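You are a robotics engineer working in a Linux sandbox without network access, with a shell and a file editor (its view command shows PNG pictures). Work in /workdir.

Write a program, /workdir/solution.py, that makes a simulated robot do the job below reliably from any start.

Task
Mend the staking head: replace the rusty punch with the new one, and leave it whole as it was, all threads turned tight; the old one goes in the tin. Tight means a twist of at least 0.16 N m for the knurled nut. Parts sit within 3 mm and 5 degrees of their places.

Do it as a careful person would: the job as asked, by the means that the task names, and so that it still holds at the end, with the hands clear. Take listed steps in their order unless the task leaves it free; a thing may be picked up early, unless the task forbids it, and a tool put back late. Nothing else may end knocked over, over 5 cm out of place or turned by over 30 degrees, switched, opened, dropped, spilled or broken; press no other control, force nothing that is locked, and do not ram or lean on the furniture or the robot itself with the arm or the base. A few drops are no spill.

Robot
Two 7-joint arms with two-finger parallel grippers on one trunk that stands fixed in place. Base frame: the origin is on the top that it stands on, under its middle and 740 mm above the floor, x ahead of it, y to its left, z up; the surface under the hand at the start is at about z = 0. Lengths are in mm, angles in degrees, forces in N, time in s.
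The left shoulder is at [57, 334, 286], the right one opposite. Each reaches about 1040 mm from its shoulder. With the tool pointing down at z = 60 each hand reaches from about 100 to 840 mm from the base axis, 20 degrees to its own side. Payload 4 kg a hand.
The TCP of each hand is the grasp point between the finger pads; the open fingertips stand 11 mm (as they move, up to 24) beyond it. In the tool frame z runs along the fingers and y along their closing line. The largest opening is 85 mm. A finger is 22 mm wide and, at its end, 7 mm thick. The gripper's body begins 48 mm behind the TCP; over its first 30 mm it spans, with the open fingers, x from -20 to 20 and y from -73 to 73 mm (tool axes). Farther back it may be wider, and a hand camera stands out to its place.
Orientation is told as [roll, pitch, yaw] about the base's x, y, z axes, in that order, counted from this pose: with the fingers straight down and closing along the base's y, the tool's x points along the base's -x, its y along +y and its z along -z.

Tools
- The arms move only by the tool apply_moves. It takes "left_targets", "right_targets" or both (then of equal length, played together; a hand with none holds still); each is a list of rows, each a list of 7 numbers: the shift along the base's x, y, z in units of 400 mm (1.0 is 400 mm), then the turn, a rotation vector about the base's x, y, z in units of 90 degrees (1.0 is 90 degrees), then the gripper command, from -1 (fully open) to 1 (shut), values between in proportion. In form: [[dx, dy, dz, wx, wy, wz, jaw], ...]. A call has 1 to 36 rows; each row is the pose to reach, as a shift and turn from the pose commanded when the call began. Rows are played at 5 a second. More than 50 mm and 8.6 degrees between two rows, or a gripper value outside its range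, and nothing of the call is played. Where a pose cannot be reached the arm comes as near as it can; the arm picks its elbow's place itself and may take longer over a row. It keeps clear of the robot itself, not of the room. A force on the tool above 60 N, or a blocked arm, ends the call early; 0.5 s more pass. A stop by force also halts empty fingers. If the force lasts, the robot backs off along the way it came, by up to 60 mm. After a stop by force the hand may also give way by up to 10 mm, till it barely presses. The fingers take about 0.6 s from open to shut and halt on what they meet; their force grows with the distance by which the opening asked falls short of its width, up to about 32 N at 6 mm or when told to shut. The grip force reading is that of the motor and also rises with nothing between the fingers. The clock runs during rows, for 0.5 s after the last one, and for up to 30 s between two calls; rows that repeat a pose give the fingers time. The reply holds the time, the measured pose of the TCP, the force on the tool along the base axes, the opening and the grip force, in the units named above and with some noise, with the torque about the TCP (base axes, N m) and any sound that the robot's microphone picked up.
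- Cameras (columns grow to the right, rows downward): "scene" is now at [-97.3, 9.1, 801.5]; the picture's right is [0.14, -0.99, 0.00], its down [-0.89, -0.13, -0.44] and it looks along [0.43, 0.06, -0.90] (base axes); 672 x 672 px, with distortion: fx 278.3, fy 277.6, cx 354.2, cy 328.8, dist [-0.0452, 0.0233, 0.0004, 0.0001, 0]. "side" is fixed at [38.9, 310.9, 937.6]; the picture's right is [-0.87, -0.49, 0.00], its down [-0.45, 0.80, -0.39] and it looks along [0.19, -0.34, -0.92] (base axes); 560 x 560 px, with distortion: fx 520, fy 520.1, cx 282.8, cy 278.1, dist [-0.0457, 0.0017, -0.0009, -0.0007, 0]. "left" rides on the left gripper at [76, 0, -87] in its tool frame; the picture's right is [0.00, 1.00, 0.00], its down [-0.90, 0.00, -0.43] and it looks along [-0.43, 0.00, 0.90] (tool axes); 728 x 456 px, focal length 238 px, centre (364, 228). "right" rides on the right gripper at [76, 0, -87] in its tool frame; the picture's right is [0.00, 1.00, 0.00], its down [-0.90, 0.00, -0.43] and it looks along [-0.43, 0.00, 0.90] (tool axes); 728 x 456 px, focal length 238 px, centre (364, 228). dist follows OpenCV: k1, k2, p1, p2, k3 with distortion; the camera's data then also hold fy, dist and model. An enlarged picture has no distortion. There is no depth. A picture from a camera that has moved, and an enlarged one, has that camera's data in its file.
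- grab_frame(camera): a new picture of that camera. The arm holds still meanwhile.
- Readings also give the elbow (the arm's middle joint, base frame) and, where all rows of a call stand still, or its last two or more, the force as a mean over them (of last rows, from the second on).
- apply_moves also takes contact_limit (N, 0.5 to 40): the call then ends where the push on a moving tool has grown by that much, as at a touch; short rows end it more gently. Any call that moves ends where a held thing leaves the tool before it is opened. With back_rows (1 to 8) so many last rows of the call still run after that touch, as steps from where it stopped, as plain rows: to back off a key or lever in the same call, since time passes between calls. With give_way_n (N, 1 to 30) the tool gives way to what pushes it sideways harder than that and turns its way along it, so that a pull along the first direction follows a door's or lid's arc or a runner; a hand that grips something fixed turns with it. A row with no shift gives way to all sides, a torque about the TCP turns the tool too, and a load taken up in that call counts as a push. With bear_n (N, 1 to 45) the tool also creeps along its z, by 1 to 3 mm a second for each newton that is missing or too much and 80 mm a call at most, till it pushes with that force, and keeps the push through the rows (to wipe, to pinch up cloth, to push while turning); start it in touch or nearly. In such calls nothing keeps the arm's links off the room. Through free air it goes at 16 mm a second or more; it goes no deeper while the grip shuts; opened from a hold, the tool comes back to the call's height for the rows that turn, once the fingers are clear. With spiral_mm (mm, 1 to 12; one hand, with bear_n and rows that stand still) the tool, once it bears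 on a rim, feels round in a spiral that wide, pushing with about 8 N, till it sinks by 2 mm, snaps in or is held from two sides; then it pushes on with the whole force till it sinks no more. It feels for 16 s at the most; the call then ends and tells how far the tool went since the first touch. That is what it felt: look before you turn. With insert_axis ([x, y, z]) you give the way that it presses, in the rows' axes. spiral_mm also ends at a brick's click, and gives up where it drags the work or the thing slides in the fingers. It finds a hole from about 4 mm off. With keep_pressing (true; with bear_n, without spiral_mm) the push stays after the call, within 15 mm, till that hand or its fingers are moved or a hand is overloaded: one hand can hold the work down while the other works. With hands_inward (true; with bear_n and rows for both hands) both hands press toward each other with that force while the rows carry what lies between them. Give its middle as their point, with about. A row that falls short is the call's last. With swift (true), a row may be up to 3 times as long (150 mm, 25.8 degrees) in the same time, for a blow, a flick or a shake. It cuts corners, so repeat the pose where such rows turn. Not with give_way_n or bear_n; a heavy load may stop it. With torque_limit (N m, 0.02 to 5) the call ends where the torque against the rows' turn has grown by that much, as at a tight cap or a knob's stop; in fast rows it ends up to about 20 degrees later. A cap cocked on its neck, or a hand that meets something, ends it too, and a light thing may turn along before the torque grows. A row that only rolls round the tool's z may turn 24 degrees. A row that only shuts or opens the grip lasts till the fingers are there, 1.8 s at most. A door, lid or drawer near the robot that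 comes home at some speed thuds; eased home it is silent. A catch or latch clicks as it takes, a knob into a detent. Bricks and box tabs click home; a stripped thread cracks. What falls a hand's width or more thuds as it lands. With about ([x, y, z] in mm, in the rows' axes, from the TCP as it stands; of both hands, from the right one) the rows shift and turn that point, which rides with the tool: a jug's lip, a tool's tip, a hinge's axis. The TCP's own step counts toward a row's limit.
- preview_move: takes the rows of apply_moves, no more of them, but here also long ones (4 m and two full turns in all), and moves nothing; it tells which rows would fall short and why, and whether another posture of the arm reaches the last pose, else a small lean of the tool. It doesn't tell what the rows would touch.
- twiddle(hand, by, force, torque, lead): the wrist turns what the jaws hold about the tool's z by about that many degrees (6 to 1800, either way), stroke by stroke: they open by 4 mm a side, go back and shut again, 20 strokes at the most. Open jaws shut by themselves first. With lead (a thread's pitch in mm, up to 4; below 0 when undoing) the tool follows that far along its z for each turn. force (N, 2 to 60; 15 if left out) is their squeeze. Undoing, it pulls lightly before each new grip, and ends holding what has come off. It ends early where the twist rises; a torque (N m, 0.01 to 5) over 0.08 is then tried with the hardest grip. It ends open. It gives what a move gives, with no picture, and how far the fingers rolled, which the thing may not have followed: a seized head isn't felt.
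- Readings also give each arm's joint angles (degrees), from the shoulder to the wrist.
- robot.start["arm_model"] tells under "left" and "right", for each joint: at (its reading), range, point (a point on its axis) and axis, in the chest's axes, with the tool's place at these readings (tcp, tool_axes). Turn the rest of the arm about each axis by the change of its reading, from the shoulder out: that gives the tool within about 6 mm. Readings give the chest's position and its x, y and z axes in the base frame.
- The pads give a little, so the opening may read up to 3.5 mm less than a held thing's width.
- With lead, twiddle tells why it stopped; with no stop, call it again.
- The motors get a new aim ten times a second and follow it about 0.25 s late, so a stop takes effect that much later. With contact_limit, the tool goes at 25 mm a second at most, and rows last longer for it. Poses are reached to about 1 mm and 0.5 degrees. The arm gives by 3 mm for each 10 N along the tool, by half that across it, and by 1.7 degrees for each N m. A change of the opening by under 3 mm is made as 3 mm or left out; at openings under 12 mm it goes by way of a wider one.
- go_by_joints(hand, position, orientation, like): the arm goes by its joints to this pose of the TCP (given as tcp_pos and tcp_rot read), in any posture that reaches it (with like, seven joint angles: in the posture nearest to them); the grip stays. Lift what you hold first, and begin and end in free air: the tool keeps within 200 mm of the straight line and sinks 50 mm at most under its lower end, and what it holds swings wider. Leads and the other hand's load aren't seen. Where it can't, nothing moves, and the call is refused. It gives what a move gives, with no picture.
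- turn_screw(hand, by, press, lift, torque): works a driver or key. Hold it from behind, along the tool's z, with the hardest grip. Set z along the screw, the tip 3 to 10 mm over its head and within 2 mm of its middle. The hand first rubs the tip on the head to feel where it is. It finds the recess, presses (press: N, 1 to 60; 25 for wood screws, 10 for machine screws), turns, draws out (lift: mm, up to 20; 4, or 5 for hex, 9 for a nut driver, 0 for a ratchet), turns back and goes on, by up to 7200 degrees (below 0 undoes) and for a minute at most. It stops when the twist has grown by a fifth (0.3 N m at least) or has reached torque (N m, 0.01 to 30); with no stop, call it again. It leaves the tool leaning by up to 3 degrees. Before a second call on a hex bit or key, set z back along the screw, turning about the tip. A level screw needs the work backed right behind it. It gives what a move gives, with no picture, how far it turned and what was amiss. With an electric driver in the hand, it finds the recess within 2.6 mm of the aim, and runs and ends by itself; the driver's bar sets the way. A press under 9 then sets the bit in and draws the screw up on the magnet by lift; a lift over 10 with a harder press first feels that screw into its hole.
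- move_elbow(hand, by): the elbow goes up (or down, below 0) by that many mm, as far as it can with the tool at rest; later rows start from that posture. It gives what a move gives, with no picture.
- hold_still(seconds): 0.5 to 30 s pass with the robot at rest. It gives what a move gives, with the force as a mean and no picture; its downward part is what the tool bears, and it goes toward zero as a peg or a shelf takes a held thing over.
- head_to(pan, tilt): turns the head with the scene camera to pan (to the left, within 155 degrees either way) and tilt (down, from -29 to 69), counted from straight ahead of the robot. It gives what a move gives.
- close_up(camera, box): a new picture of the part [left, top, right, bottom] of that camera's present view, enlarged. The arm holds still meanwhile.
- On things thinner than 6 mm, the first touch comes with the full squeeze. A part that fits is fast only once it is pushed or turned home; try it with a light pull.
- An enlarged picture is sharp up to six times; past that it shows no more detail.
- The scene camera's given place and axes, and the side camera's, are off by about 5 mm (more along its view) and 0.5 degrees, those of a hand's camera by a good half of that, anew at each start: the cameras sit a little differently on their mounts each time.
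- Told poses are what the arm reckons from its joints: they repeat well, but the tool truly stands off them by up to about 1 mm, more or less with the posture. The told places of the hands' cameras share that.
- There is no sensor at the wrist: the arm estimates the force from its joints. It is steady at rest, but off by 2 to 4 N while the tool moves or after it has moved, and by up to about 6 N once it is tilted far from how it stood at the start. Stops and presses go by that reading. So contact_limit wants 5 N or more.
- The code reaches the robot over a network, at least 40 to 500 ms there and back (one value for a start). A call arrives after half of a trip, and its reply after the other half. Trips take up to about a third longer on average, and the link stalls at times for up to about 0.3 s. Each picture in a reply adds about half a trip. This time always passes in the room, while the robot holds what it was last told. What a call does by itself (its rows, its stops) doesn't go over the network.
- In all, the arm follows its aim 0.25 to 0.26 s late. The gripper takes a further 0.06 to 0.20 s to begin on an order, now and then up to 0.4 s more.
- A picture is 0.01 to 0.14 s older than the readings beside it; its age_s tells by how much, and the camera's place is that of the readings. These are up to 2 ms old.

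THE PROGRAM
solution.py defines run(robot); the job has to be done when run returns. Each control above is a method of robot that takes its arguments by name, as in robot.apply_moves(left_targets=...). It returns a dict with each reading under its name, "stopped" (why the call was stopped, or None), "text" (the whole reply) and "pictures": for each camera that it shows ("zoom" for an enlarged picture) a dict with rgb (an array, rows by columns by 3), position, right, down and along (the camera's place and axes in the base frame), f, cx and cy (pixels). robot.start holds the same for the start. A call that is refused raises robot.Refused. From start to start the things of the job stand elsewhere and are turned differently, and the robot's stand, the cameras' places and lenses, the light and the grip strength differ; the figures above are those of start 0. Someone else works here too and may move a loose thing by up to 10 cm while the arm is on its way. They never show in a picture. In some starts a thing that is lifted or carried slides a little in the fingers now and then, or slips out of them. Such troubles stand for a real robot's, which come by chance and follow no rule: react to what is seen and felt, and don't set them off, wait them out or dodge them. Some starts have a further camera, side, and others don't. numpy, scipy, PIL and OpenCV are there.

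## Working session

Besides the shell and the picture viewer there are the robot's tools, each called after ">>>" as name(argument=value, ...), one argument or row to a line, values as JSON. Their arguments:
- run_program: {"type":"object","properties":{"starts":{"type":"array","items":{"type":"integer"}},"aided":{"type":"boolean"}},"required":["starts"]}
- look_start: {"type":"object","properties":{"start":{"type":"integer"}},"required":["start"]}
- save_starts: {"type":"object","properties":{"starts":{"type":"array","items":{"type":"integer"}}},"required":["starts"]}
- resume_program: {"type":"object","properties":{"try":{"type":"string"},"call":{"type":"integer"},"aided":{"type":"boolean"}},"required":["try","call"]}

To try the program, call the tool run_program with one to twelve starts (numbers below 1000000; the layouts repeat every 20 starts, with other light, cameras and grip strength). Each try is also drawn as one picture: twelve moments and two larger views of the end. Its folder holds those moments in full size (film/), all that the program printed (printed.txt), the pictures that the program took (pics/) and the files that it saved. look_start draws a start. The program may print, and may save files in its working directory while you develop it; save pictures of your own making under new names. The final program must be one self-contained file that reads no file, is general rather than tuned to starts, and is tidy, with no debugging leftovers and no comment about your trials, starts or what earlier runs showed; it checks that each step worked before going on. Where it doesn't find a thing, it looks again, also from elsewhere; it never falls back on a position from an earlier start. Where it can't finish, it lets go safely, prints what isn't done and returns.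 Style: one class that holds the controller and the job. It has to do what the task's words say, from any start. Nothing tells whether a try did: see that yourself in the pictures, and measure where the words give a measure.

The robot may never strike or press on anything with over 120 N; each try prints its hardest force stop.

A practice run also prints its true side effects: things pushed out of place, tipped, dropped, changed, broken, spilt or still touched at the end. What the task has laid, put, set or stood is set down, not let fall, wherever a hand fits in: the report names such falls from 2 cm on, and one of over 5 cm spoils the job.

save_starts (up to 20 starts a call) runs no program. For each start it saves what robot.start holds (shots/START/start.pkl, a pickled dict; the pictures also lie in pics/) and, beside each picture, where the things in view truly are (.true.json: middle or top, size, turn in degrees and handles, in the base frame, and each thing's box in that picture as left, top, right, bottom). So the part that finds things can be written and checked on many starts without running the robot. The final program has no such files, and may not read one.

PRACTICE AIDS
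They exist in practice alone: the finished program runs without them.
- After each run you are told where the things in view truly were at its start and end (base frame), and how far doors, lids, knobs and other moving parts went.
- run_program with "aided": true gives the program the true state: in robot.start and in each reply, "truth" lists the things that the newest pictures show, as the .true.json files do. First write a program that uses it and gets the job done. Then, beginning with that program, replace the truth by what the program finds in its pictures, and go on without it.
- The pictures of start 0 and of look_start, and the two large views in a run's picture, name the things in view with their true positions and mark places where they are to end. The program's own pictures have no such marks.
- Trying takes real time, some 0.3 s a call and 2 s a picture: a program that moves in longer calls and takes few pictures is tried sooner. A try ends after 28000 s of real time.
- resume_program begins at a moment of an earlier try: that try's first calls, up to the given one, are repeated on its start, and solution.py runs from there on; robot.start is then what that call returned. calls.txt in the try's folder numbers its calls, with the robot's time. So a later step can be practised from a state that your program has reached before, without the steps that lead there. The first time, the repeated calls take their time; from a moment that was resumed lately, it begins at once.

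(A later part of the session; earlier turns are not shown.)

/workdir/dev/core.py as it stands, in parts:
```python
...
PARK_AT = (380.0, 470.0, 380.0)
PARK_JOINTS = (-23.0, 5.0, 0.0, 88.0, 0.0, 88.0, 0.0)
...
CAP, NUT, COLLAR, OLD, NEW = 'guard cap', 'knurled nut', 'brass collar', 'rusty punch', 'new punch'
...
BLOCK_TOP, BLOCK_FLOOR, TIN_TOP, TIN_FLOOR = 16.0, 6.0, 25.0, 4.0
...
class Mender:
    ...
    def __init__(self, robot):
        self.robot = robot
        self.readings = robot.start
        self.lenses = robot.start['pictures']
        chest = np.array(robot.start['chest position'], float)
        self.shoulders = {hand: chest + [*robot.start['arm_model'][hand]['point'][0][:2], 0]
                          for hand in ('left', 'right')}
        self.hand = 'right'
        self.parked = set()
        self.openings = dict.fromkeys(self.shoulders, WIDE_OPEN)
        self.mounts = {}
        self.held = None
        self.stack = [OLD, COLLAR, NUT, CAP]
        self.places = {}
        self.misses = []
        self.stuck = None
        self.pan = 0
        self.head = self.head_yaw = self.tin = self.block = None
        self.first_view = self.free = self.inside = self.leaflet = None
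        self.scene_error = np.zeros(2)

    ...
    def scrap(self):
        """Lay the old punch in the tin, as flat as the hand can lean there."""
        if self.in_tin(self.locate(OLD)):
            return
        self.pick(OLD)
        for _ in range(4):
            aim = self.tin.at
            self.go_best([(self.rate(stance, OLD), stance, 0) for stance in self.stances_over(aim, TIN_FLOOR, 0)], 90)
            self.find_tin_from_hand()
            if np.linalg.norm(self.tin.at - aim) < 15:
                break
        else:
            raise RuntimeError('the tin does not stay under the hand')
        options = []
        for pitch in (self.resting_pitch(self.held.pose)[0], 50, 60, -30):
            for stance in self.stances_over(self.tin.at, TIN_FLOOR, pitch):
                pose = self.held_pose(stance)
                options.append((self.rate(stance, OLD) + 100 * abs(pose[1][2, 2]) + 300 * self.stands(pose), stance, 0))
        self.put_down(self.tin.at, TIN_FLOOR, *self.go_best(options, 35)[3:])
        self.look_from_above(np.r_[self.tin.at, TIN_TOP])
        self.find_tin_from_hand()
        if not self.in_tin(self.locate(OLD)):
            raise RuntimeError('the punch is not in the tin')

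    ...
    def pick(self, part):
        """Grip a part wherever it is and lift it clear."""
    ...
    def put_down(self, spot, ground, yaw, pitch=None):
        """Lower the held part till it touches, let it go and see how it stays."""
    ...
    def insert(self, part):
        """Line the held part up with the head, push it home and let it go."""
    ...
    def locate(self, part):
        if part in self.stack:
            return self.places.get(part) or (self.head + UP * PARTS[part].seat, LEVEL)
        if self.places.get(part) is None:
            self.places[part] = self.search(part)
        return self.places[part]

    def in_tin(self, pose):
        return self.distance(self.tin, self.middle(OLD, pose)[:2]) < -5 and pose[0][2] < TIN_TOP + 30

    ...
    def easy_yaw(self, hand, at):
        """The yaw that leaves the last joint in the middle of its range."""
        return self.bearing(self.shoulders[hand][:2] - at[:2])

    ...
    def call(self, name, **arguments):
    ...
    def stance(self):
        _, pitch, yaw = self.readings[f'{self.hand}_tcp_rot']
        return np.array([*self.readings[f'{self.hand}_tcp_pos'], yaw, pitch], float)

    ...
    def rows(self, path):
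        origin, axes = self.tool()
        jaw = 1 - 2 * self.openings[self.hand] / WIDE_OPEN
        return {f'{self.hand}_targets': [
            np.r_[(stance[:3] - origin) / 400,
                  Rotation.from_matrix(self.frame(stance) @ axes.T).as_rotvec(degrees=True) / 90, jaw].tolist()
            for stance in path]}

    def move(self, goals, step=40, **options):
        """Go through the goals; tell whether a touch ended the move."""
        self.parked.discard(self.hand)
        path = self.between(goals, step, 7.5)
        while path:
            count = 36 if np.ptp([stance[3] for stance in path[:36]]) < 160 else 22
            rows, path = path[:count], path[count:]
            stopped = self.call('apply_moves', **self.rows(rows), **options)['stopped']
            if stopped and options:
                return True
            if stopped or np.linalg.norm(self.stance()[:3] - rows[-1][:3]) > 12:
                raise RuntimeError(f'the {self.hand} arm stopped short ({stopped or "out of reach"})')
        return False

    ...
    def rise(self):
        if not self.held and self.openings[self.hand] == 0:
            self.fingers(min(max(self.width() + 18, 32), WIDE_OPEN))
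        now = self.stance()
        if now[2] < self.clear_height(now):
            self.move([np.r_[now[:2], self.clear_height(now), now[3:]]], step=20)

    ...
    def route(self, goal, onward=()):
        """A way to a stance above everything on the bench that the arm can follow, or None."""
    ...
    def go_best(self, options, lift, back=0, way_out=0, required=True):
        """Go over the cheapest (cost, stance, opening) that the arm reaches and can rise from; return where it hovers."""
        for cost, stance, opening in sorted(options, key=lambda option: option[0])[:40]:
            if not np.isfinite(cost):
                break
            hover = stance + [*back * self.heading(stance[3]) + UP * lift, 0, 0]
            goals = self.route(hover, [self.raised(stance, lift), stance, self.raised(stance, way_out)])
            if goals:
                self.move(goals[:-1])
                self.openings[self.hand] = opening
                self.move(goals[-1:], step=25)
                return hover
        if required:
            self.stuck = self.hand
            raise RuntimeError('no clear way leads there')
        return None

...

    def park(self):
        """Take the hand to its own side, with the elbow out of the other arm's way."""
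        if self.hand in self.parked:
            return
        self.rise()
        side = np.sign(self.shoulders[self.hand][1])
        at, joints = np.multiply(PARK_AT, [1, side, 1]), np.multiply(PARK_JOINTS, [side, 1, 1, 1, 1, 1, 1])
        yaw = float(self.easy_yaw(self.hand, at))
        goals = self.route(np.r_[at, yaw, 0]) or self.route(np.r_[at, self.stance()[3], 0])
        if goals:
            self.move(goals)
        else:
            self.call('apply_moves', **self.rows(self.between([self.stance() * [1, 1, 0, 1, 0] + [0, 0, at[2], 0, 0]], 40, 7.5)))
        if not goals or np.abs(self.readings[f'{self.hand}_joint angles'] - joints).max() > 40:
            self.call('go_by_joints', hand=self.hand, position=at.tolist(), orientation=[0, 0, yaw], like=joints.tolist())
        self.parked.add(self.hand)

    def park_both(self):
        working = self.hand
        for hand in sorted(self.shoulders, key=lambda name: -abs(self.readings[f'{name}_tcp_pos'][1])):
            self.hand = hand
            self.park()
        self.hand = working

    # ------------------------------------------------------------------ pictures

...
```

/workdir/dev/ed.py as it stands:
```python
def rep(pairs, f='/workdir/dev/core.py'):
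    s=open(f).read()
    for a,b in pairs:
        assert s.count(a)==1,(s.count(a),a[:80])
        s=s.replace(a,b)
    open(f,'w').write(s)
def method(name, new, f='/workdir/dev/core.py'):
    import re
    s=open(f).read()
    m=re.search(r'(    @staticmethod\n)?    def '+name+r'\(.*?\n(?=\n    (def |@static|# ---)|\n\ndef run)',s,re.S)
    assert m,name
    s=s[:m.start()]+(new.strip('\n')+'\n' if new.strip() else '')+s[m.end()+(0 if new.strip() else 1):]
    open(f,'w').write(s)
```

```bash
cd /workdir; cat runs/029_start102/printed.txt | cut -c1-250; grep -n "RAISED\|out of reach" runs/029_start102/dev.log | cut -c1-200 | tail; tail -30 runs/029_start102/dev.log | cut -c1-220
```

```text
INJECT new punch 148
Trying to fit the new punch: the new punch left the fingers.
search new punch 154
Trying to fit the brass collar: the fingers closed to 0.0 mm, not on the brass collar.
search brass collar 204
INJECT knurled nut 250
Trying to fit the knurled nut: the knurled nut left the fingers.
search knurled nut 255
search knurled nut 300
search knurled nut 358
search knurled nut 398
search knurled nut 475
search knurled nut 537
Trying to fit the knurled nut: the fingers do not get round the knurled nut.
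search knurled nut 628
search knurled nut 685
search knurled nut 750
search knurled nut 819
search knurled nut 884
search knurled nut 932
Trying to fit the knurled nut: the fingers do not get round the knurled nut.
search knurled nut 993
Trying to fit the knurled nut: the right arm stopped short (out of reach).
Trying to fit the knurled nut: the right arm stopped short (out of reach).
Not done: fit the knurled nut; fit the guard cap; take the hands away
160:149 t364 r apply_moves RAISED the new punch left the fingers
287:251 t555 r apply_moves RAISED the knurled nut left the fingers
3096:1060 t2400 r apply_moves [299.2, -84.4, 236.1, -112.1, 45.2] w 69.9 F [0.8, -0.9, -1.2] J7 -20.3   ['right hand out of reach, approached as far as the arm can: row 15 (row 15: joint 4 at its end 
3099:1066 t2421 r apply_moves [299.0, -85.1, 236.9, -112.2, 45.0] w 69.9 F [0.1, -0.3, -1.3] J7 -20.0   ['right hand out of reach, approached as far as the arm can: row 15 (row 15: joint 4 at its end 
1054 t2376 l sightings v333 knurled nut [[272.0, 62.0, 0.0], [235.0, 27.0, 14.0], [258.0, 46.0, 14.0], [274.0, 106.0, 0.0]] ([1054.0, 347.0, -722.0], -4.0, 180)
1055 t2376 l   fit v334 ['nut'] n 1 reach 23.0 at [252.1, 75.6, 0.0] axis [0.0, 0.0, 1.0] moved [-19.9, 13.6, 0.0] q 0.14 0.2s
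1055 t2376 l   fit v334 ['nut'] n 1 reach 1.5 at [250.8, 77.9, 36.1] axis [0.0, 0.0, -1.0] moved [-1.4, 2.2, 0.1] q 0.12 0.0s
1055 t2376 l   fit v334 ['nut'] n 36 reach 23.0 at [258.9, 63.1, 15.0] axis [0.12, -0.99, -0.0] moved [4.9, 1.1, -0.0] q 0.65 0.7s
1055 t2376 l   fit v334 ['nut'] n 5 reach 2.5 at [257.9, 62.9, 15.0] axis [0.1, -1.0, -0.01] moved [-2.9, -0.3, 0.0] q 0.69 0.1s
1055 t2376 l   fit v334 ['nut'] n 1 reach 1.5 at [263.4, 27.4, 14.8] axis [-0.12, 0.99, 0.01] moved [2.0, 0.4, -0.0] q 0.66 0.0s
1055 t2376 l   fit v334 ['nut'] n 1 reach 23.0 at [265.2, 73.2, 14.0] axis [0.0, -0.0, 1.0] moved [-17.5, 12.1, 0.0] q 0.14 0.0s
1055 t2376 l   fit v334 ['nut'] n 1 reach 1.5 at [262.4, 75.2, 49.9] axis [-0.0, -0.0, -1.0] moved [-2.8, 2.0, -0.1] q 0.12 0.0s
1055 t2376 l   fit v334 ['nut'] n 36 reach 23.0 at [273.6, 28.2, 29.0] axis [-0.12, 0.99, 0.01] moved [9.0, -32.9, 0.0] q 0.63 0.7s
1055 t2376 l   fit v334 ['nut'] n 5 reach 2.5 at [272.3, 28.0, 29.0] axis [-0.12, 0.99, 0.01] moved [0.6, -0.1, -0.0] q 0.68 0.1s
1055 t2376 l   fit v334 ['nut'] n 1 reach 1.5 at [269.1, 63.8, 29.5] axis [0.12, -0.99, -0.02] moved [1.2, 0.1, -0.0] q 0.73 0.0s
1055 t2376 l   fit v334 ['nut'] n 72 reach 23.0 at [257.3, 78.3, 13.9] axis [0.31, -0.86, 0.41] moved [-3.5, 16.7, 0.5] q 0.39 1.3s
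1055 t2376 l   fit v334 ['nut'] n 5 reach 2.5 at [257.4, 78.8, 14.5] axis [0.35, -0.85, 0.39] moved [-1.6, 0.1, 0.6] q 0.42 0.1s
1055 t2376 l   fit v334 ['nut'] n 1 reach 1.5 at [269.8, 46.6, 28.2] axis [-0.35, 0.85, -0.39] moved [-0.3, -1.6, -0.2] q 0.35 0.0s
1055 t2376 l   fit v334 ['nut'] n 72 reach 23.0 at [245.8, 74.1, 36.3] axis [0.73, 0.12, -0.67] moved [-19.8, 12.7, 25.7] q 0.41 1.2s
1055 t2376 l   fit v334 ['nut'] n 5 reach 2.5 at [246.7, 74.4, 35.9] axis [0.8, 0.1, -0.59] moved [1.1, -1.1, -0.4] q 0.68 0.1s
1055 t2376 l   fit v334 ['nut'] n 1 reach 1.5 at [276.1, 77.3, 15.2] axis [-0.8, -0.1, 0.59] moved [0.5, -0.6, 0.5] q 0.67 0.0s
1055 t2376 l   fit v334 ['nut'] n 72 reach 23.0 at [256.6, 41.3, 6.6] axis [0.47, 0.05, 0.88] moved [-13.3, -20.2, -0.1] q 0.51 1.3s
1055 t2376 l   fit v334 ['nut'] n 5 reach 2.5 at [256.2, 41.3, 6.3] axis [0.48, 0.05, 0.88] moved [-0.3, -0.8, -0.3] q 0.50 0.1s
1055 t2376 l   fit v334 ['nut'] n 1 reach 1.5 at [273.4, 42.3, 38.0] axis [-0.46, 0.0, -0.89] moved [-0.1, -0.8, 0.1] q 0.40 0.0s
1055 t2376 l found [271.3  46.   29.1] [ 0.12 -0.99 -0.02] ([1054.0, 347.0, -722.0], -4.0, 180)
1057 t2388 l apply_moves [380.1, 470.0, 380.4, -156.8, 0.3] w 69.9 F [-1.5, -0.6, -1.6] J7 -7.3   
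1058 t2391 l go_by_joints [379.9, 470.5, 380.0, -156.3, -0.3] w 69.9 F [-1.6, -1.3, -0.5] J7 -0.4 {'position': [380.0, 470.0, 380.0], 'orientation': [0, 0, -156.38376522548282], 'like': [-23.0, 5.0, 0.0, 88.0, 0.0, 88.0,
1060 t2400 r apply_moves [299.2, -84.4, 236.1, -112.1, 45.2] w 69.9 F [0.8, -0.9, -1.2] J7 -20.3   ['right hand out of reach, approached as far as the arm can: row 15 (row 15: joint 4 at its end (1 is at the shoulder); s
1062 t2405 r apply_moves [380.6, -470.3, 380.7, 156.1, -0.2] w 69.9 F [-0.6, -0.7, 0.0] J7 -32.6   
1063 t2411 r go_by_joints [380.3, -470.0, 379.8, 156.3, -0.1] w 69.9 F [-0.1, -0.4, 0.4] J7 1.9 {'position': [380.0, -470.0, 380.0], 'orientation': [0, 0, 156.38376522548282], 'like': [23.0, 5.0, 0.0, 88.0, 0.0, 88.0, 0.
1066 t2421 r apply_moves [299.0, -85.1, 236.9, -112.2, 45.0] w 69.9 F [0.1, -0.3, -1.3] J7 -20.0   ['right hand out of reach, approached as far as the arm can: row 15 (row 15: joint 4 at its end (1 is at the shoulder); s
1066 t2421 r ===== take the hands away
1068 t2426 r apply_moves [380.5, -469.4, 379.5, 156.7, 0.5] w 69.9 F [0.0, -1.4, 1.2] J7 -32.2   
1069 t2432 r go_by_joints [379.8, -470.0, 380.1, 156.5, -0.3] w 69.9 F [-0.6, -1.2, 0.7] J7 2.3 {'position': [380.0, -470.0, 380.0], 'orientation': [0, 0, 156.38376522548282], 'like': [23.0, 5.0, 0.0, 88.0, 0.0, 88.0, 0.
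```

```bash
cd /workdir; cat dev/drops.py; timeout 200 python3 dev/drops.py 2>&1 | tail -70 | cut -c1-160
```

```text
import glob,re,numpy as np,ast
for f in sorted(glob.glob('/workdir/runs/0*/dev.log')):
    L=open(f,errors='ignore').read().split('\n'); run=f.split('/')[-2]
    if int(run[:3])<18: continue
    for i,l in enumerate(L):
        m=re.search(r'RAISED the (.*) left the fingers',l)
        if not m: continue
        inj=any('INJECT' in x for x in L[max(i-4,0):i])
        hs=[x for x in L[max(i-3,0):i+1] if 'hold_still' in x]
        if not hs: continue
        at=ast.literal_eval(re.search(r'hold_still (\[.*?\])',hs[-1]).group(1))
        t=None
        for x in L[i:i+60]:
            if 'sightings' in x or ' found ' in x:
                q=re.search(r'\((\[[^\]]*\]), ([-0-9.]+), ([-0-9]+)\)',x)
                if q: t=(ast.literal_eval(q.group(1)),int(q.group(3))); break
        print(run,'inj' if inj else 'NAT',m.group(1)[:9],np.round(at[:3]).astype(int).tolist(),t and (np.int32(t[0]).tolist(),t[1]),t and int(np.hypot(t[0][0]-at[0],t[0][1]-at[1])))
024_start27 inj brass col [193, 28, 191] ([226, -35, 6], 0) 71
024_start29 inj guard cap [231, 80, 228] ([182, 20, 23], 90) 77
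024_start29 inj knurled n [230, 120, 190] ([242, -76, 15], 90) 196
024_start29 inj new punch [149, -45, 202] ([53, -46, 5], 90) 96
024_start31 inj guard cap [210, 15, 228] ([204, 7, 31], 102) 9
024_start36 inj guard cap [255, 70, 228] ([253, 12, 22], 90) 58
024_start36 inj knurled n [198, 127, 190] ([141, 111, 120], 0) 59
024_start36 inj brass col [281, 47, 190] ([311, 43, 6], 0) 30
024_start36 NAT knurled n [310, 159, 183] ([319, 230, 15], 90) 71
024_start36 NAT knurled n [162, 87, 191] ([301, 22, 15], 90) 152
024_start37 inj knurled n [306, 99, 190] ([402, 149, 15], 90) 108
024_start37 NAT rusty pun [196, -62, 201] ([233, -76, 5], 90) 39
024_start39 inj rusty pun [184, 104, 202] ([213, 67, 5], 90) 46
026_start40 NAT brass col [215, 61, 191] ([105, 132, 6], 180) 130
026_start40 NAT knurled n [318, -97, 192] ([397, -182, 18], 180) 116
026_start45 NAT new punch [140, 33, 202] ([98, 72, 5], 90) 57
026_start48 NAT knurled n [310, -149, 190] ([290, -147, 18], 0) 19
026_start48 NAT brass col [305, -131, 190] ([282, -103, 6], 0) 35
026_start51 NAT knurled n [230, 240, 172] ([241, 239, 15], 90) 11
027_start72 NAT guard cap [326, -146, 227] ([428, -61, 22], 89) 132
027_start72 NAT knurled n [323, 136, 190] ([375, 122, 15], 90) 53
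028_start64 inj new punch [131, -84, 201] ([151, -49, 14], 66) 40
028_start64 inj knurled n [132, -85, 190] ([52, 82, 15], 90) 185
028_start66 inj rusty pun [254, 41, 201] ([199, 148, 5], 90) 120
028_start66 inj knurled n [251, 13, 190] ([267, -11, 126], 22) 28
028_start68 inj brass col [318, -164, 190] ([320, -67, 6], 0) 97
028_start68 inj new punch [200, -112, 202] ([22, -51, 5], 90) 187
028_start69 inj rusty pun [111, 118, 202] ([108, 22, 5], 90) 95
028_start69 inj new punch [186, -89, 202] ([170, -149, 5], 90) 61
028_start76 inj new punch [193, -21, 200] ([169, -47, 21], 90) 35
028_start76 inj brass col [135, 80, 190] ([123, 72, 20], 180) 14
028_start77 inj brass col [370, 180, 190] ([346, 123, 6], 0) 61
028_start77 inj new punch [244, -18, 201] ([211, -83, 5], 90) 73
028_start78 inj knurled n [210, 0, 190] ([261, -48, 29], 89) 70
028_start78 inj new punch [198, -209, 202] ([198, -247, 21], 90) 37
028_start79 inj new punch [184, -98, 202] ([193, -141, 5], 90) 44
028_start79 inj brass col [177, 8, 192] ([211, 13, 20], 180) 34
028_start80 inj new punch [262, 36, 202] ([257, -154, 5], 90) 189
028_start80 inj brass col [199, 77, 191] ([223, 90, 8], 90) 27
028_start82 inj brass col [280, -120, 190] ([283, -68, 6], 0) 52
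028_start82 inj new punch [220, 44, 201] ([232, -28, 5], 90) 73
028_start85 inj guard cap [180, 140, 228] ([233, 94, 23], 90) 70
028_start85 inj rusty pun [52, -134, 203] ([99, -105, 5], 90) 55
028_start91 inj guard cap [200, -50, 228] ([188, 20, 47], 38) 71
029_start102 inj new punch [221, 45, 201] ([177, 106, 38], 0) 74
029_start102 inj knurled n [197, 53, 191] ([1054, 347, -722], 180) 905
029_start111 inj brass col [203, 40, 190] ([55, 17, 8], 90) 149
029_start81 inj new punch [212, 45, 202] ([202, -16, 38], 0) 61
029_start81 inj guard cap [352, -78, 229] ([369, -143, 23], 90) 67
029_start83 inj rusty pun [188, -42, 202] ([205, 12, 38], 0) 56
029_start83 inj knurled n [279, 183, 190] ([300, 224, 15], 90) 45
029_start84 inj new punch [177, -209, 202] ([295, -386, 5], 90) 213
029_start84 inj brass col [198, -50, 191] ([163, 25, 8], 90) 82
029_start86 inj brass col [159, 100, 191] ([163, 93, 6], 0) 7
029_start86 inj rusty pun [255, 41, 202] ([294, 91, 5], 90) 63
029_start87 inj guard cap [246, -27, 227] ([332, -42, 23], 90) 86
029_start87 inj rusty pun [236, 217, 202] ([219, 200, 9], 90) 24
029_start87 NAT knurled n [274, -111, 191] ([304, -155, 18], 0) 53
029_start87 NAT knurled n [307, -154, 188] ([220, -247, 15], 90) 127
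029_start88 inj knurled n [309, -149, 190] ([302, -118, 18], 0) 32
029_start88 inj knurled n [271, 86, 190] ([262, 116, 15], 90) 31
029_start89 inj guard cap [218, 56, 229] ([124, 60, 22], 90) 94
029_start89 inj brass col [163, -45, 191] ([310, -54, 6], 180) 147
029_start90 inj new punch [162, -91, 202] ([143, -126, 19], 90) 39
029_start90 inj knurled n [319, 148, 191] ([359, 189, 15], 90) 57
029_start92 inj new punch [245, -28, 202] ([217, -106, 5], 90) 82
029_start92 inj guard cap [275, 45, 227] ([59, -79, 23], 90) 248
029_start92 NAT guard cap [342, -164, 146] ([382, -138, 23], 90) 47
029_start95 inj knurled n [245, 180, 190] ([329, 157, 15], 90) 87
029_start95 NAT knurled n [269, -157, 199] ([641, -1180, -725], 90) 1089
```

```bash
cd /workdir; cat dev/ed.py; cp dev/core.py dev/core_029.py; cat > /tmp/e.py <<'EOF'
import sys; sys.path.insert(0, '/workdir/dev')
from ed import *
rep([
("""        self.stuck = None
        self.pan = 0
""", """        self.stuck = None
        self.may_stay_in_tin = False
        self.pan = 0
"""),
("""        \"\"\"Lay the old punch in the tin, as flat as the hand can lean there.\"\"\"
        if self.in_tin(self.locate(OLD)):
            return
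        self.pick(OLD)
""", """        \"\"\"Lay the old punch in the tin, as flat as the hand can lean there; one that fell in is laid down anew.\"\"\"
        if self.in_tin(self.locate(OLD)):
            if self.may_stay_in_tin:
                return
            self.may_stay_in_tin = True
        self.pick(OLD)
        self.may_stay_in_tin = False
"""),
("""        self.put_down(self.tin.at, TIN_FLOOR, *self.go_best(options, 35)[3:])
""", """        self.put_down(self.tin.at, TIN_FLOOR, *self.go_best(options, 35)[3:])
        self.may_stay_in_tin = True
"""),
("""    def move(self, goals, step=40, **options):
        \"\"\"Go through the goals; tell whether a touch ended the move.\"\"\"
""", """    def move(self, goals, step=40, must_reach=True, **options):
        \"\"\"Go through the goals; tell whether the move ended early, at a touch or at the end of the arm's reach.\"\"\"
"""),
("""            if stopped and options:
                return True
            if stopped or np.linalg.norm(self.stance()[:3] - rows[-1][:3]) > 12:
                raise""", """            short = np.linalg.norm(self.stance()[:3] - rows[-1][:3]) > 12
            if options if stopped else short and not must_reach:
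                return True
            if stopped or short:
                raise"""),
("""            if goals:
                self.move(goals[:-1])
                self.openings""", """            if goals and not self.move(goals[:-1], must_reach=False):
                self.openings"""),
])
method('park', '''    def park(self):
        """Take the hand to its own side, with the elbow out of the other arm's way."""
        if self.hand in self.parked:
            return
        self.rise()
        side = np.sign(self.shoulders[self.hand][1])
        at, joints = np.multiply(PARK_AT, [1, side, 1]), np.multiply(PARK_JOINTS, [side, 1, 1, 1, 1, 1, 1])
        yaw = float(self.easy_yaw(self.hand, at))
        goals = self.route(np.r_[at, yaw, 0]) or self.route(np.r_[at, self.stance()[3], 0])
        there = goals is not None and not self.move(goals, must_reach=False)
        if not there:
            self.move([np.r_[self.stance()[:2], at[2], self.stance()[3], 0]], must_reach=False)
        if not there or np.abs(self.readings[f'{self.hand}_joint angles'] - joints).max() > 40:
            if not any(self.unwind(at, yaw, joints) for _ in range(4)) and not there:
                raise RuntimeError(f'the {self.hand} arm finds no way to its side')
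        self.parked.add(self.hand)

    def unwind(self, at, yaw, joints):
        """Bring the arm to a pose in a given posture; tell whether a way was found."""
        try:
            self.call('go_by_joints', hand=self.hand, position=at.tolist(), orientation=[0, 0, yaw], like=joints.tolist())
        except RuntimeError:
            return False
        return True
''')
EOF
python3 /tmp/e.py; diff dev/core_029.py dev/core.py
```

```text
def rep(pairs, f='/workdir/dev/core.py'):
    s=open(f).read()
    for a,b in pairs:
        assert s.count(a)==1,(s.count(a),a[:80])
        s=s.replace(a,b)
    open(f,'w').write(s)
def method(name, new, f='/workdir/dev/core.py'):
    import re
    s=open(f).read()
    m=re.search(r'(    @staticmethod\n)?    def '+name+r'\(.*?\n(?=\n    (def |@static|# ---)|\n\ndef run)',s,re.S)
    assert m,name
    s=s[:m.start()]+(new.strip('\n')+'\n' if new.strip() else '')+s[m.end()+(0 if new.strip() else 1):]
    open(f,'w').write(s)
100a101
>         self.may_stay_in_tin = False
155c156
<         """Lay the old punch in the tin, as flat as the hand can lean there."""
---
>         """Lay the old punch in the tin, as flat as the hand can lean there; one that fell in is laid down anew."""
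157c158,160
<             return
---
>             if self.may_stay_in_tin:
>                 return
>             self.may_stay_in_tin = True
158a162
>         self.may_stay_in_tin = False
172a177
>         self.may_stay_in_tin = True
708,709c713,714
<     def move(self, goals, step=40, **options):
<         """Go through the goals; tell whether a touch ended the move."""
---
>     def move(self, goals, step=40, must_reach=True, **options):
>         """Go through the goals; tell whether the move ended early, at a touch or at the end of the arm's reach."""
716c721,722
<             if stopped and options:
---
>             short = np.linalg.norm(self.stance()[:3] - rows[-1][:3]) > 12
>             if options if stopped else short and not must_reach:
718c724
<             if stopped or np.linalg.norm(self.stance()[:3] - rows[-1][:3]) > 12:
---
>             if stopped or short:
783,784c789
<             if goals:
<                 self.move(goals[:-1])
---
>             if goals and not self.move(goals[:-1], must_reach=False):
825,830c830,835
<         if goals:
<             self.move(goals)
<         else:
<             self.call('apply_moves', **self.rows(self.between([self.stance() * [1, 1, 0, 1, 0] + [0, 0, at[2], 0, 0]], 40, 7.5)))
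<         if not goals or np.abs(self.readings[f'{self.hand}_joint angles'] - joints).max() > 40:
<             self.call('go_by_joints', hand=self.hand, position=at.tolist(), orientation=[0, 0, yaw], like=joints.tolist())
---
>         there = goals is not None and not self.move(goals, must_reach=False)
>         if not there:
>             self.move([np.r_[self.stance()[:2], at[2], self.stance()[3], 0]], must_reach=False)
>         if not there or np.abs(self.readings[f'{self.hand}_joint angles'] - joints).max() > 40:
>             if not any(self.unwind(at, yaw, joints) for _ in range(4)) and not there:
>                 raise RuntimeError(f'the {self.hand} arm finds no way to its side')
831a837,844
> 
>     def unwind(self, at, yaw, joints):
>         """Bring the arm to a pose in a given posture; tell whether a way was found."""
>         try:
>             self.call('go_by_joints', hand=self.hand, position=at.tolist(), orientation=[0, 0, yaw], like=joints.tolist())
>         except RuntimeError:
>             return False
>         return True
```

```bash
cd /workdir; cat > /tmp/e.py <<'EOF'
import sys; sys.path.insert(0, '/workdir/dev')
from ed import *
rep([
("""            if options if stopped else short and not must_reach:
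""", """            if (stopped and options) or (short and not stopped and not must_reach):
"""),
])
EOF
python3 /tmp/e.py; cp dev/core.py solution.py; python3 -c "import ast;ast.parse(open('solution.py').read())"; awk 'length>125 {print FILENAME": "FNR": "length}' solution.py; df -h /workdir | tail -1; du -sh runs
```

```text
solution.py: 1095: 126
solution.py: 1299: 129
/dev/vda        252G  7.9G   74G  10% /
6.4G	runs
```

>>> run_program(
  starts=[1000,1001,1002,1003,1004,1005,1006,1007,1008,1009,1010,1011],
)

```text
start 1000: the program ran to its end; ended at 525 s after 232 calls; force stops 0; side effects: none; picture: runs/030_start1000/film.png
truly, at the start (base frame, mm): staking head middle [277.0, 8.0, 52.0], turned -124.0 degrees; new punch middle [216.0, -196.0, 30.0], turned -114.0 degrees; guard cap middle [277.0, 8.0, 108.0], turned -124.0 degrees; tin top [183.0, 233.0, 4.0], turned -87.0 degrees; black air hose middle [493.0, -345.0, 4.0]; staking head leaflet middle [540.0, 4.0, 133.0], turned -91.0 degrees; black hose plug middle [471.0, -457.0, 7.0], turned 0.0 degrees; black hose plug middle [515.0, -457.0, 7.0], turned 0.0 degrees; black hose plug middle [557.0, -457.0, 7.0], turned 0.0 degrees; punch block middle [209.0, -193.0, 8.0], turned -114.0 degrees; blue air hose middle [493.0, 391.0, 4.0]; tin middle [183.0, 233.0, 13.0], turned -87.0 degrees
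truly, at the end (base frame, mm): staking head middle [277.0, 8.0, 52.0], turned -124.0 degrees; new punch middle [277.0, 8.0, 118.0], turned -100.0 degrees; guard cap middle [277.0, 8.0, 108.0], turned -89.0 degrees; rusty punch middle [183.0, 224.0, 9.0], turned 113.0 degrees; tin top [183.0, 233.0, 4.0], turned -87.0 degrees; black hose plug middle [471.0, -457.0, 7.0], turned 0.0 degrees; blue hose plug middle [471.0, 502.0, 7.0], turned 180.0 degrees; black hose plug middle [515.0, -457.0, 7.0], turned 0.0 degrees; blue hose plug middle [515.0, 502.0, 7.0], turned -180.0 degrees; blue air hose middle [493.0, 391.0, 4.0]; black air hose middle [493.0, -345.0, 4.0]; black hose plug middle [557.0, -457.0, 7.0], turned 0.0 degrees; blue hose plug middle [557.0, 502.0, 7.0], turned -180.0 degrees
The staking head is mended.

start 1001: the program ran to its end; ended at 561 s after 232 calls; force stops 0; side effects: none; picture: runs/030_start1001/film.png
truly, at the start (base frame, mm): staking head middle [227.0, 15.0, 52.0], turned -43.0 degrees; new punch middle [205.0, -161.0, 30.0], turned -80.0 degrees; guard cap middle [227.0, 15.0, 108.0], turned -43.0 degrees; tin top [231.0, 238.0, 4.0], turned -106.0 degrees; staking head leaflet middle [540.0, 43.0, 133.0], turned -84.0 degrees; tin middle [231.0, 238.0, 13.0], turned -106.0 degrees; blue air hose middle [493.0, 390.0, 4.0]; punch block middle [197.0, -162.0, 8.0], turned -80.0 degrees; blue hose plug middle [471.0, 502.0, 7.0], turned 180.0 degrees; blue hose plug middle [515.0, 502.0, 7.0], turned -180.0 degrees; blue hose plug middle [557.0, 502.0, 7.0], turned -180.0 degrees
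truly, at the end (base frame, mm): staking head middle [228.0, 15.0, 52.0], turned -43.0 degrees; new punch middle [228.0, 15.0, 118.0], turned -65.0 degrees; guard cap middle [228.0, 15.0, 108.0], turned -62.0 degrees; rusty punch middle [233.0, 235.0, 9.0], turned -10.0 degrees; tin top [231.0, 238.0, 4.0], turned -106.0 degrees; blue hose plug middle [471.0, 502.0, 7.0], turned 180.0 degrees; black hose plug middle [471.0, -457.0, 7.0], turned 0.0 degrees; blue hose plug middle [515.0, 502.0, 7.0], turned -180.0 degrees; black hose plug middle [515.0, -457.0, 7.0], turned 0.0 degrees; blue air hose middle [493.0, 390.0, 4.0]; black air hose middle [493.0, -345.0, 4.0]; blue hose plug middle [557.0, 502.0, 7.0], turned -180.0 degrees; black hose plug middle [557.0, -457.0, 7.0], turned 0.0 degrees
The staking head is mended.

start 1002: the program ran to its end; ended at 523 s after 232 calls; force stops 0; side effects: none; picture: runs/030_start1002/film.png
truly, at the start (base frame, mm): staking head middle [213.0, 82.0, 52.0], turned 7.0 degrees; new punch middle [84.0, 229.0, 30.0], turned 78.0 degrees; guard cap middle [213.0, 82.0, 108.0], turned 7.0 degrees; tin top [104.0, -111.0, 4.0], turned 81.0 degrees; tin middle [104.0, -111.0, 13.0], turned 81.0 degrees
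truly, at the end (base frame, mm): staking head middle [214.0, 81.0, 52.0], turned 7.0 degrees; new punch middle [214.0, 81.0, 118.0], turned 56.0 degrees; brass collar middle [214.0, 81.0, 124.0], turned -4.0 degrees; knurled nut middle [214.0, 81.0, 115.0], turned -19.0 degrees; guard cap middle [214.0, 81.0, 108.0], turned -1.0 degrees; rusty punch middle [109.0, -109.0, 9.0], turned -91.0 degrees; tin top [104.0, -111.0, 4.0], turned 81.0 degrees
The staking head is mended.

start 1003: the program ran to its end; ended at 552 s after 232 calls; force stops 0; side effects: none; picture: runs/030_start1003/film.png
truly, at the start (base frame, mm): staking head middle [230.0, 73.0, 52.0], turned 100.0 degrees; new punch middle [173.0, 243.0, 30.0], turned 88.0 degrees; guard cap middle [230.0, 73.0, 108.0], turned 100.0 degrees; tin top [130.0, -184.0, 4.0], turned 91.0 degrees; punch block middle [181.0, 243.0, 8.0], turned 88.0 degrees
truly, at the end (base frame, mm): staking head middle [229.0, 73.0, 52.0], turned 99.0 degrees; new punch middle [229.0, 73.0, 118.0], turned 86.0 degrees; brass collar middle [229.0, 73.0, 124.0], turned 103.0 degrees; knurled nut middle [229.0, 73.0, 115.0], turned 88.0 degrees; guard cap middle [229.0, 73.0, 108.0], turned 100.0 degrees; rusty punch middle [126.0, -180.0, 9.0], turned 90.0 degrees; tin top [130.0, -184.0, 4.0], turned 91.0 degrees
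The staking head is mended.

start 1004: the program ran to its end; ended at 594 s after 228 calls; force stops 0; side effects: none; picture: runs/030_start1004/film.png
truly, at the start (base frame, mm): staking head middle [136.0, -117.0, 52.0], turned -121.0 degrees; new punch middle [200.0, -270.0, 30.0], turned -97.0 degrees; guard cap middle [136.0, -117.0, 108.0], turned -121.0 degrees; tin top [192.0, 125.0, 4.0], turned -99.0 degrees; staking head leaflet middle [518.0, -107.0, 133.0], turned -95.0 degrees; black hose plug middle [471.0, -557.0, 7.0], turned 0.0 degrees; black air hose middle [493.0, -445.0, 4.0]; black hose plug middle [515.0, -557.0, 7.0], turned 0.0 degrees; black hose plug middle [557.0, -557.0, 7.0], turned 0.0 degrees
truly, at the end (base frame, mm): staking head middle [136.0, -117.0, 52.0], turned -121.0 degrees; new punch middle [136.0, -117.0, 118.0], turned -96.0 degrees; brass collar middle [136.0, -117.0, 124.0], turned -1.0 degrees; guard cap middle [136.0, -117.0, 108.0], turned -126.0 degrees; rusty punch middle [193.0, 120.0, 9.0], turned -9.0 degrees; tin top [192.0, 125.0, 4.0], turned -99.0 degrees; blue hose plug middle [471.0, 402.0, 7.0], turned 180.0 degrees; black air hose middle [493.0, -445.0, 4.0]; black hose plug middle [471.0, -557.0, 7.0], turned 0.0 degrees; blue hose plug middle [515.0, 402.0, 7.0], turned -180.0 degrees; black hose plug middle [515.0, -557.0, 7.0], turned 0.0 degrees; blue hose plug middle [557.0, 402.0, 7.0], turned -180.0 degrees; black hose plug middle [557.0, -557.0, 7.0], turned 0.0 degrees; blue air hose middle [493.0, 290.0, 4.0]
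The staking head is mended.

start 1005: the program ran to its end; ended at 634 s after 263 calls; force stops 0; side effects: none; picture: runs/030_start1005/film.png
truly, at the start (base frame, mm): staking head middle [173.0, 0.0, 52.0], turned 67.0 degrees; new punch middle [74.0, 192.0, 30.0], turned 101.0 degrees; guard cap middle [173.0, 0.0, 108.0], turned 67.0 degrees; tin top [19.0, -173.0, 4.0], turned 109.0 degrees
truly, at the end (base frame, mm): staking head middle [173.0, 0.0, 52.0], turned 66.0 degrees; new punch middle [173.0, 0.0, 118.0], turned -150.0 degrees; brass collar middle [173.0, 0.0, 124.0], turned 161.0 degrees; knurled nut middle [173.0, 0.0, 115.0], turned 62.0 degrees; guard cap middle [173.0, 0.0, 108.0], turned 77.0 degrees; rusty punch middle [26.0, -169.0, 9.0], turned -70.0 degrees; tin top [19.0, -173.0, 4.0], turned 109.0 degrees
Trying to fit the brass collar: the fingers closed to 0.0 mm, not on the brass collar.
The staking head is mended.

start 1006: the program ran to its end; ended at 525 s after 233 calls; force stops 0; side effects: none; picture: runs/030_start1006/film.png
truly, at the start (base frame, mm): staking head middle [267.0, -14.0, 52.0], turned -96.0 degrees; new punch middle [204.0, -170.0, 30.0], turned -72.0 degrees; guard cap middle [267.0, -14.0, 108.0], turned -96.0 degrees; tin top [204.0, 229.0, 4.0], turned -97.0 degrees; black air hose middle [493.0, -345.0, 4.0]; black hose plug middle [471.0, -457.0, 7.0], turned 0.0 degrees; black hose plug middle [515.0, -457.0, 7.0], turned 0.0 degrees; staking head leaflet middle [545.0, 48.0, 133.0], turned -99.0 degrees; black hose plug middle [557.0, -457.0, 7.0], turned 0.0 degrees; tin middle [204.0, 229.0, 13.0], turned -97.0 degrees; punch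 block middle [196.0, -172.0, 8.0], turned -72.0 degrees
truly, at the end (base frame, mm): staking head middle [267.0, -14.0, 52.0], turned -96.0 degrees; new punch middle [267.0, -14.0, 118.0], turned -57.0 degrees; guard cap middle [267.0, -14.0, 108.0], turned -81.0 degrees; rusty punch middle [206.0, 227.0, 9.0], turned -10.0 degrees; tin top [204.0, 229.0, 4.0], turned -97.0 degrees; blue hose plug middle [471.0, 502.0, 7.0], turned 180.0 degrees; black hose plug middle [471.0, -457.0, 7.0], turned 0.0 degrees; blue hose plug middle [515.0, 502.0, 7.0], turned -180.0 degrees; black hose plug middle [515.0, -457.0, 7.0], turned 0.0 degrees; blue air hose middle [493.0, 391.0, 4.0]; black air hose middle [493.0, -345.0, 4.0]; blue hose plug middle [557.0, 502.0, 7.0], turned -180.0 degrees; black hose plug middle [557.0, -457.0, 7.0], turned 0.0 degrees
The staking head is mended.

start 1007: the program ran to its end; ended at 600 s after 272 calls; force stops 0; side effects: none; picture: runs/030_start1007/film.png
truly, at the start (base frame, mm): staking head middle [178.0, 57.0, 52.0], turned -63.0 degrees; new punch middle [178.0, -175.0, 30.0], turned -75.0 degrees; guard cap middle [178.0, 57.0, 108.0], turned -63.0 degrees; tin top [236.0, 232.0, 4.0], turned -74.0 degrees; staking head leaflet middle [532.0, -9.0, 133.0], turned -73.0 degrees; punch block middle [170.0, -177.0, 8.0], turned -75.0 degrees; tin middle [236.0, 232.0, 13.0], turned -74.0 degrees; blue air hose middle [493.0, 391.0, 4.0]; black air hose middle [493.0, -345.0, 4.0]; blue hose plug middle [471.0, 502.0, 7.0], turned 180.0 degrees
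truly, at the end (base frame, mm): staking head middle [178.0, 57.0, 52.0], turned -63.0 degrees; new punch middle [178.0, 57.0, 118.0], turned -59.0 degrees; guard cap middle [178.0, 57.0, 108.0], turned -63.0 degrees; rusty punch middle [231.0, 232.0, 9.0], turned -70.0 degrees; tin top [236.0, 232.0, 4.0], turned -74.0 degrees; black hose plug middle [471.0, -457.0, 7.0], turned 0.0 degrees; blue hose plug middle [471.0, 502.0, 7.0], turned 180.0 degrees; blue hose plug middle [515.0, 502.0, 7.0], turned -180.0 degrees; black hose plug middle [515.0, -457.0, 7.0], turned 0.0 degrees; blue air hose middle [493.0, 391.0, 4.0]; black air hose middle [493.0, -345.0, 4.0]; blue hose plug middle [557.0, 502.0, 7.0], turned -180.0 degrees; black hose plug middle [557.0, -457.0, 7.0], turned 0.0 degrees
Trying to fit the brass collar: the fingers closed to 0.0 mm, not on the brass collar.
The staking head is mended.

start 1008: the program ran to its end; ended at 591 s after 232 calls; force stops 0; side effects: none; picture: runs/030_start1008/film.png
truly, at the start (base frame, mm): staking head middle [271.0, -3.0, 52.0], turned -128.0 degrees; new punch middle [172.0, -180.0, 30.0], turned -108.0 degrees; guard cap middle [271.0, -3.0, 108.0], turned -128.0 degrees; tin top [166.0, 189.0, 4.0], turned -80.0 degrees; staking head leaflet middle [489.0, -8.0, 133.0], turned -94.0 degrees; black air hose middle [443.0, -395.0, 4.0]; punch block middle [164.0, -178.0, 8.0], turned -108.0 degrees; tin middle [166.0, 189.0, 13.0], turned -80.0 degrees; blue air hose middle [443.0, 340.0, 4.0]
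truly, at the end (base frame, mm): staking head middle [271.0, -3.0, 52.0], turned -128.0 degrees; new punch middle [272.0, -3.0, 118.0], turned -93.0 degrees; guard cap middle [271.0, -3.0, 108.0], turned 78.0 degrees; rusty punch middle [168.0, 185.0, 9.0], turned -169.0 degrees; tin top [166.0, 189.0, 4.0], turned -80.0 degrees; blue hose plug middle [421.0, 452.0, 7.0], turned 180.0 degrees; black hose plug middle [421.0, -507.0, 7.0], turned 0.0 degrees; blue hose plug middle [465.0, 452.0, 7.0], turned -180.0 degrees; black hose plug middle [465.0, -507.0, 7.0], turned 0.0 degrees; black air hose middle [443.0, -395.0, 4.0]; blue hose plug middle [507.0, 452.0, 7.0], turned -180.0 degrees; black hose plug middle [507.0, -507.0, 7.0], turned 0.0 degrees; blue air hose middle [443.0, 340.0, 4.0]
The staking head is mended.

start 1009: the program ran to its end; ended at 545 s after 231 calls; force stops 0; side effects: none; picture: runs/030_start1009/film.png
truly, at the start (base frame, mm): staking head middle [158.0, -65.0, 52.0], turned -83.0 degrees; new punch middle [115.0, -219.0, 30.0], turned -90.0 degrees; guard cap middle [158.0, -65.0, 108.0], turned -83.0 degrees; tin top [96.0, 170.0, 4.0], turned -63.0 degrees; staking head leaflet middle [426.0, -32.0, 133.0], turned -82.0 degrees; black hose plug middle [415.0, -507.0, 7.0], turned 0.0 degrees; black hose plug middle [457.0, -507.0, 7.0], turned 0.0 degrees; black hose plug middle [371.0, -507.0, 7.0], turned 0.0 degrees; black air hose middle [393.0, -395.0, 4.0]
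truly, at the end (base frame, mm): staking head middle [158.0, -65.0, 52.0], turned -83.0 degrees; new punch middle [158.0, -65.0, 118.0], turned 160.0 degrees; guard cap middle [158.0, -65.0, 108.0], turned -83.0 degrees; rusty punch middle [93.0, 165.0, 9.0], turned 27.0 degrees; tin top [96.0, 170.0, 4.0], turned -63.0 degrees; blue hose plug middle [371.0, 452.0, 7.0], turned 180.0 degrees; black hose plug middle [371.0, -507.0, 7.0], turned 0.0 degrees; blue hose plug middle [415.0, 452.0, 7.0], turned -180.0 degrees; black hose plug middle [415.0, -507.0, 7.0], turned 0.0 degrees; blue hose plug middle [457.0, 452.0, 7.0], turned -180.0 degrees; black hose plug middle [457.0, -507.0, 7.0], turned 0.0 degrees; black air hose middle [393.0, -395.0, 4.0]; blue air hose middle [393.0, 341.0, 4.0]
The staking head is mended.

start 1010: the program ran to its end; ended at 562 s after 239 calls; force stops 0; side effects: none; picture: runs/030_start1010/film.png
truly, at the start (base frame, mm): staking head middle [168.0, -67.0, 52.0], turned -56.0 degrees; new punch middle [159.0, -241.0, 30.0], turned -106.0 degrees; guard cap middle [168.0, -67.0, 108.0], turned -56.0 degrees; tin top [186.0, 138.0, 4.0], turned -77.0 degrees; black air hose middle [443.0, -445.0, 4.0]; staking head leaflet middle [478.0, -114.0, 133.0], turned -82.0 degrees; black hose plug middle [421.0, -557.0, 7.0], turned 0.0 degrees; black hose plug middle [465.0, -557.0, 7.0], turned 0.0 degrees; black hose plug middle [507.0, -557.0, 7.0], turned 0.0 degrees
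truly, at the end (base frame, mm): staking head middle [168.0, -67.0, 52.0], turned -56.0 degrees; new punch middle [168.0, -67.0, 118.0], turned 158.0 degrees; guard cap middle [168.0, -67.0, 108.0], turned 129.0 degrees; rusty punch middle [181.0, 140.0, 9.0], turned -89.0 degrees; tin top [186.0, 138.0, 4.0], turned -77.0 degrees; blue hose plug middle [421.0, 402.0, 7.0], turned 180.0 degrees; black air hose middle [443.0, -445.0, 4.0]; black hose plug middle [421.0, -557.0, 7.0], turned 0.0 degrees; blue hose plug middle [465.0, 402.0, 7.0], turned -180.0 degrees; black hose plug middle [465.0, -557.0, 7.0], turned 0.0 degrees; blue hose plug middle [507.0, 402.0, 7.0], turned -180.0 degrees; black hose plug middle [507.0, -557.0, 7.0], turned 0.0 degrees; blue air hose middle [443.0, 290.0, 4.0]
The staking head is mended.

start 1011: the program ran to its end; ended at 647 s after 236 calls; force stops 0; side effects: none; picture: runs/030_start1011/film.png
truly, at the start (base frame, mm): staking head middle [181.0, 89.0, 52.0], turned 20.0 degrees; new punch middle [109.0, 234.0, 30.0], turned 92.0 degrees; guard cap middle [181.0, 89.0, 108.0], turned 20.0 degrees; tin top [68.0, -139.0, 4.0], turned 87.0 degrees
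truly, at the end (base frame, mm): staking head middle [181.0, 89.0, 52.0], turned 20.0 degrees; new punch middle [181.0, 89.0, 118.0], turned 116.0 degrees; brass collar middle [181.0, 89.0, 124.0], turned 25.0 degrees; knurled nut middle [181.0, 89.0, 115.0], turned 4.0 degrees; guard cap middle [181.0, 89.0, 108.0], turned 25.0 degrees; rusty punch middle [64.0, -139.0, 9.0], turned 91.0 degrees; tin top [68.0, -139.0, 4.0], turned 87.0 degrees
The staking head is mended.
```

```bash
cd /workdir; cp dev/core.py dev/core_030.py; ls runs/030_start1005 runs/030_start1005/pics | head -20; ls runs/030_start1005/pics | wc -l; sed -n 150,200p runs/030_start1005/calls.txt | cut -c1-170
```

```text
runs/030_start1005:
calls.txt
film
film.png
pics
printed.txt
solution.py

runs/030_start1005/pics:
000_left.json
000_left.png
000_right.json
000_right.png
000_scene.json
000_scene.png
000_side.json
000_side.png
016_zoom.json
016_zoom.png
022_zoom.json
114
150 340.5 s apply_moves
151 341.7 s apply_moves
152 342.0 s close_up
153 342.9 s close_up
154 345.1 s apply_moves
155 345.4 s close_up
156 349.2 s apply_moves
157 350.6 s apply_moves
158 351.0 s preview_move
159 352.7 s apply_moves
160 354.2 s apply_moves
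161 354.4 s close_up
162 356.2 s preview_move
163 358.3 s apply_moves
164 360.2 s apply_moves
165 360.5 s close_up
166 361.8 s apply_moves
167 365.7 s apply_moves
168 366.0 s close_up
169 367.9 s apply_moves
170 369.4 s apply_moves
171 372.0 s apply_moves
172 372.3 s preview_move
173 377.6 s apply_moves
174 381.7 s go_by_joints
175 382.0 s close_up
176 383.0 s close_up
177 384.1 s preview_move
178 388.8 s apply_moves
179 390.9 s apply_moves
180 391.2 s close_up
181 392.0 s preview_move
182 395.4 s apply_moves
183 396.4 s apply_moves
184 396.6 s close_up
185 397.6 s preview_move
186 401.6 s apply_moves
187 402.5 s apply_moves
188 402.8 s close_up
189 404.8 s preview_move
190 407.0 s apply_moves
191 408.8 s apply_moves
192 409.1 s close_up
193 410.4 s apply_moves
194 414.4 s apply_moves
195 414.6 s close_up
196 416.5 s apply_moves
197 418.1 s apply_moves
198 418.4 s preview_move
199 422.5 s apply_moves
200 423.8 s apply_moves
```

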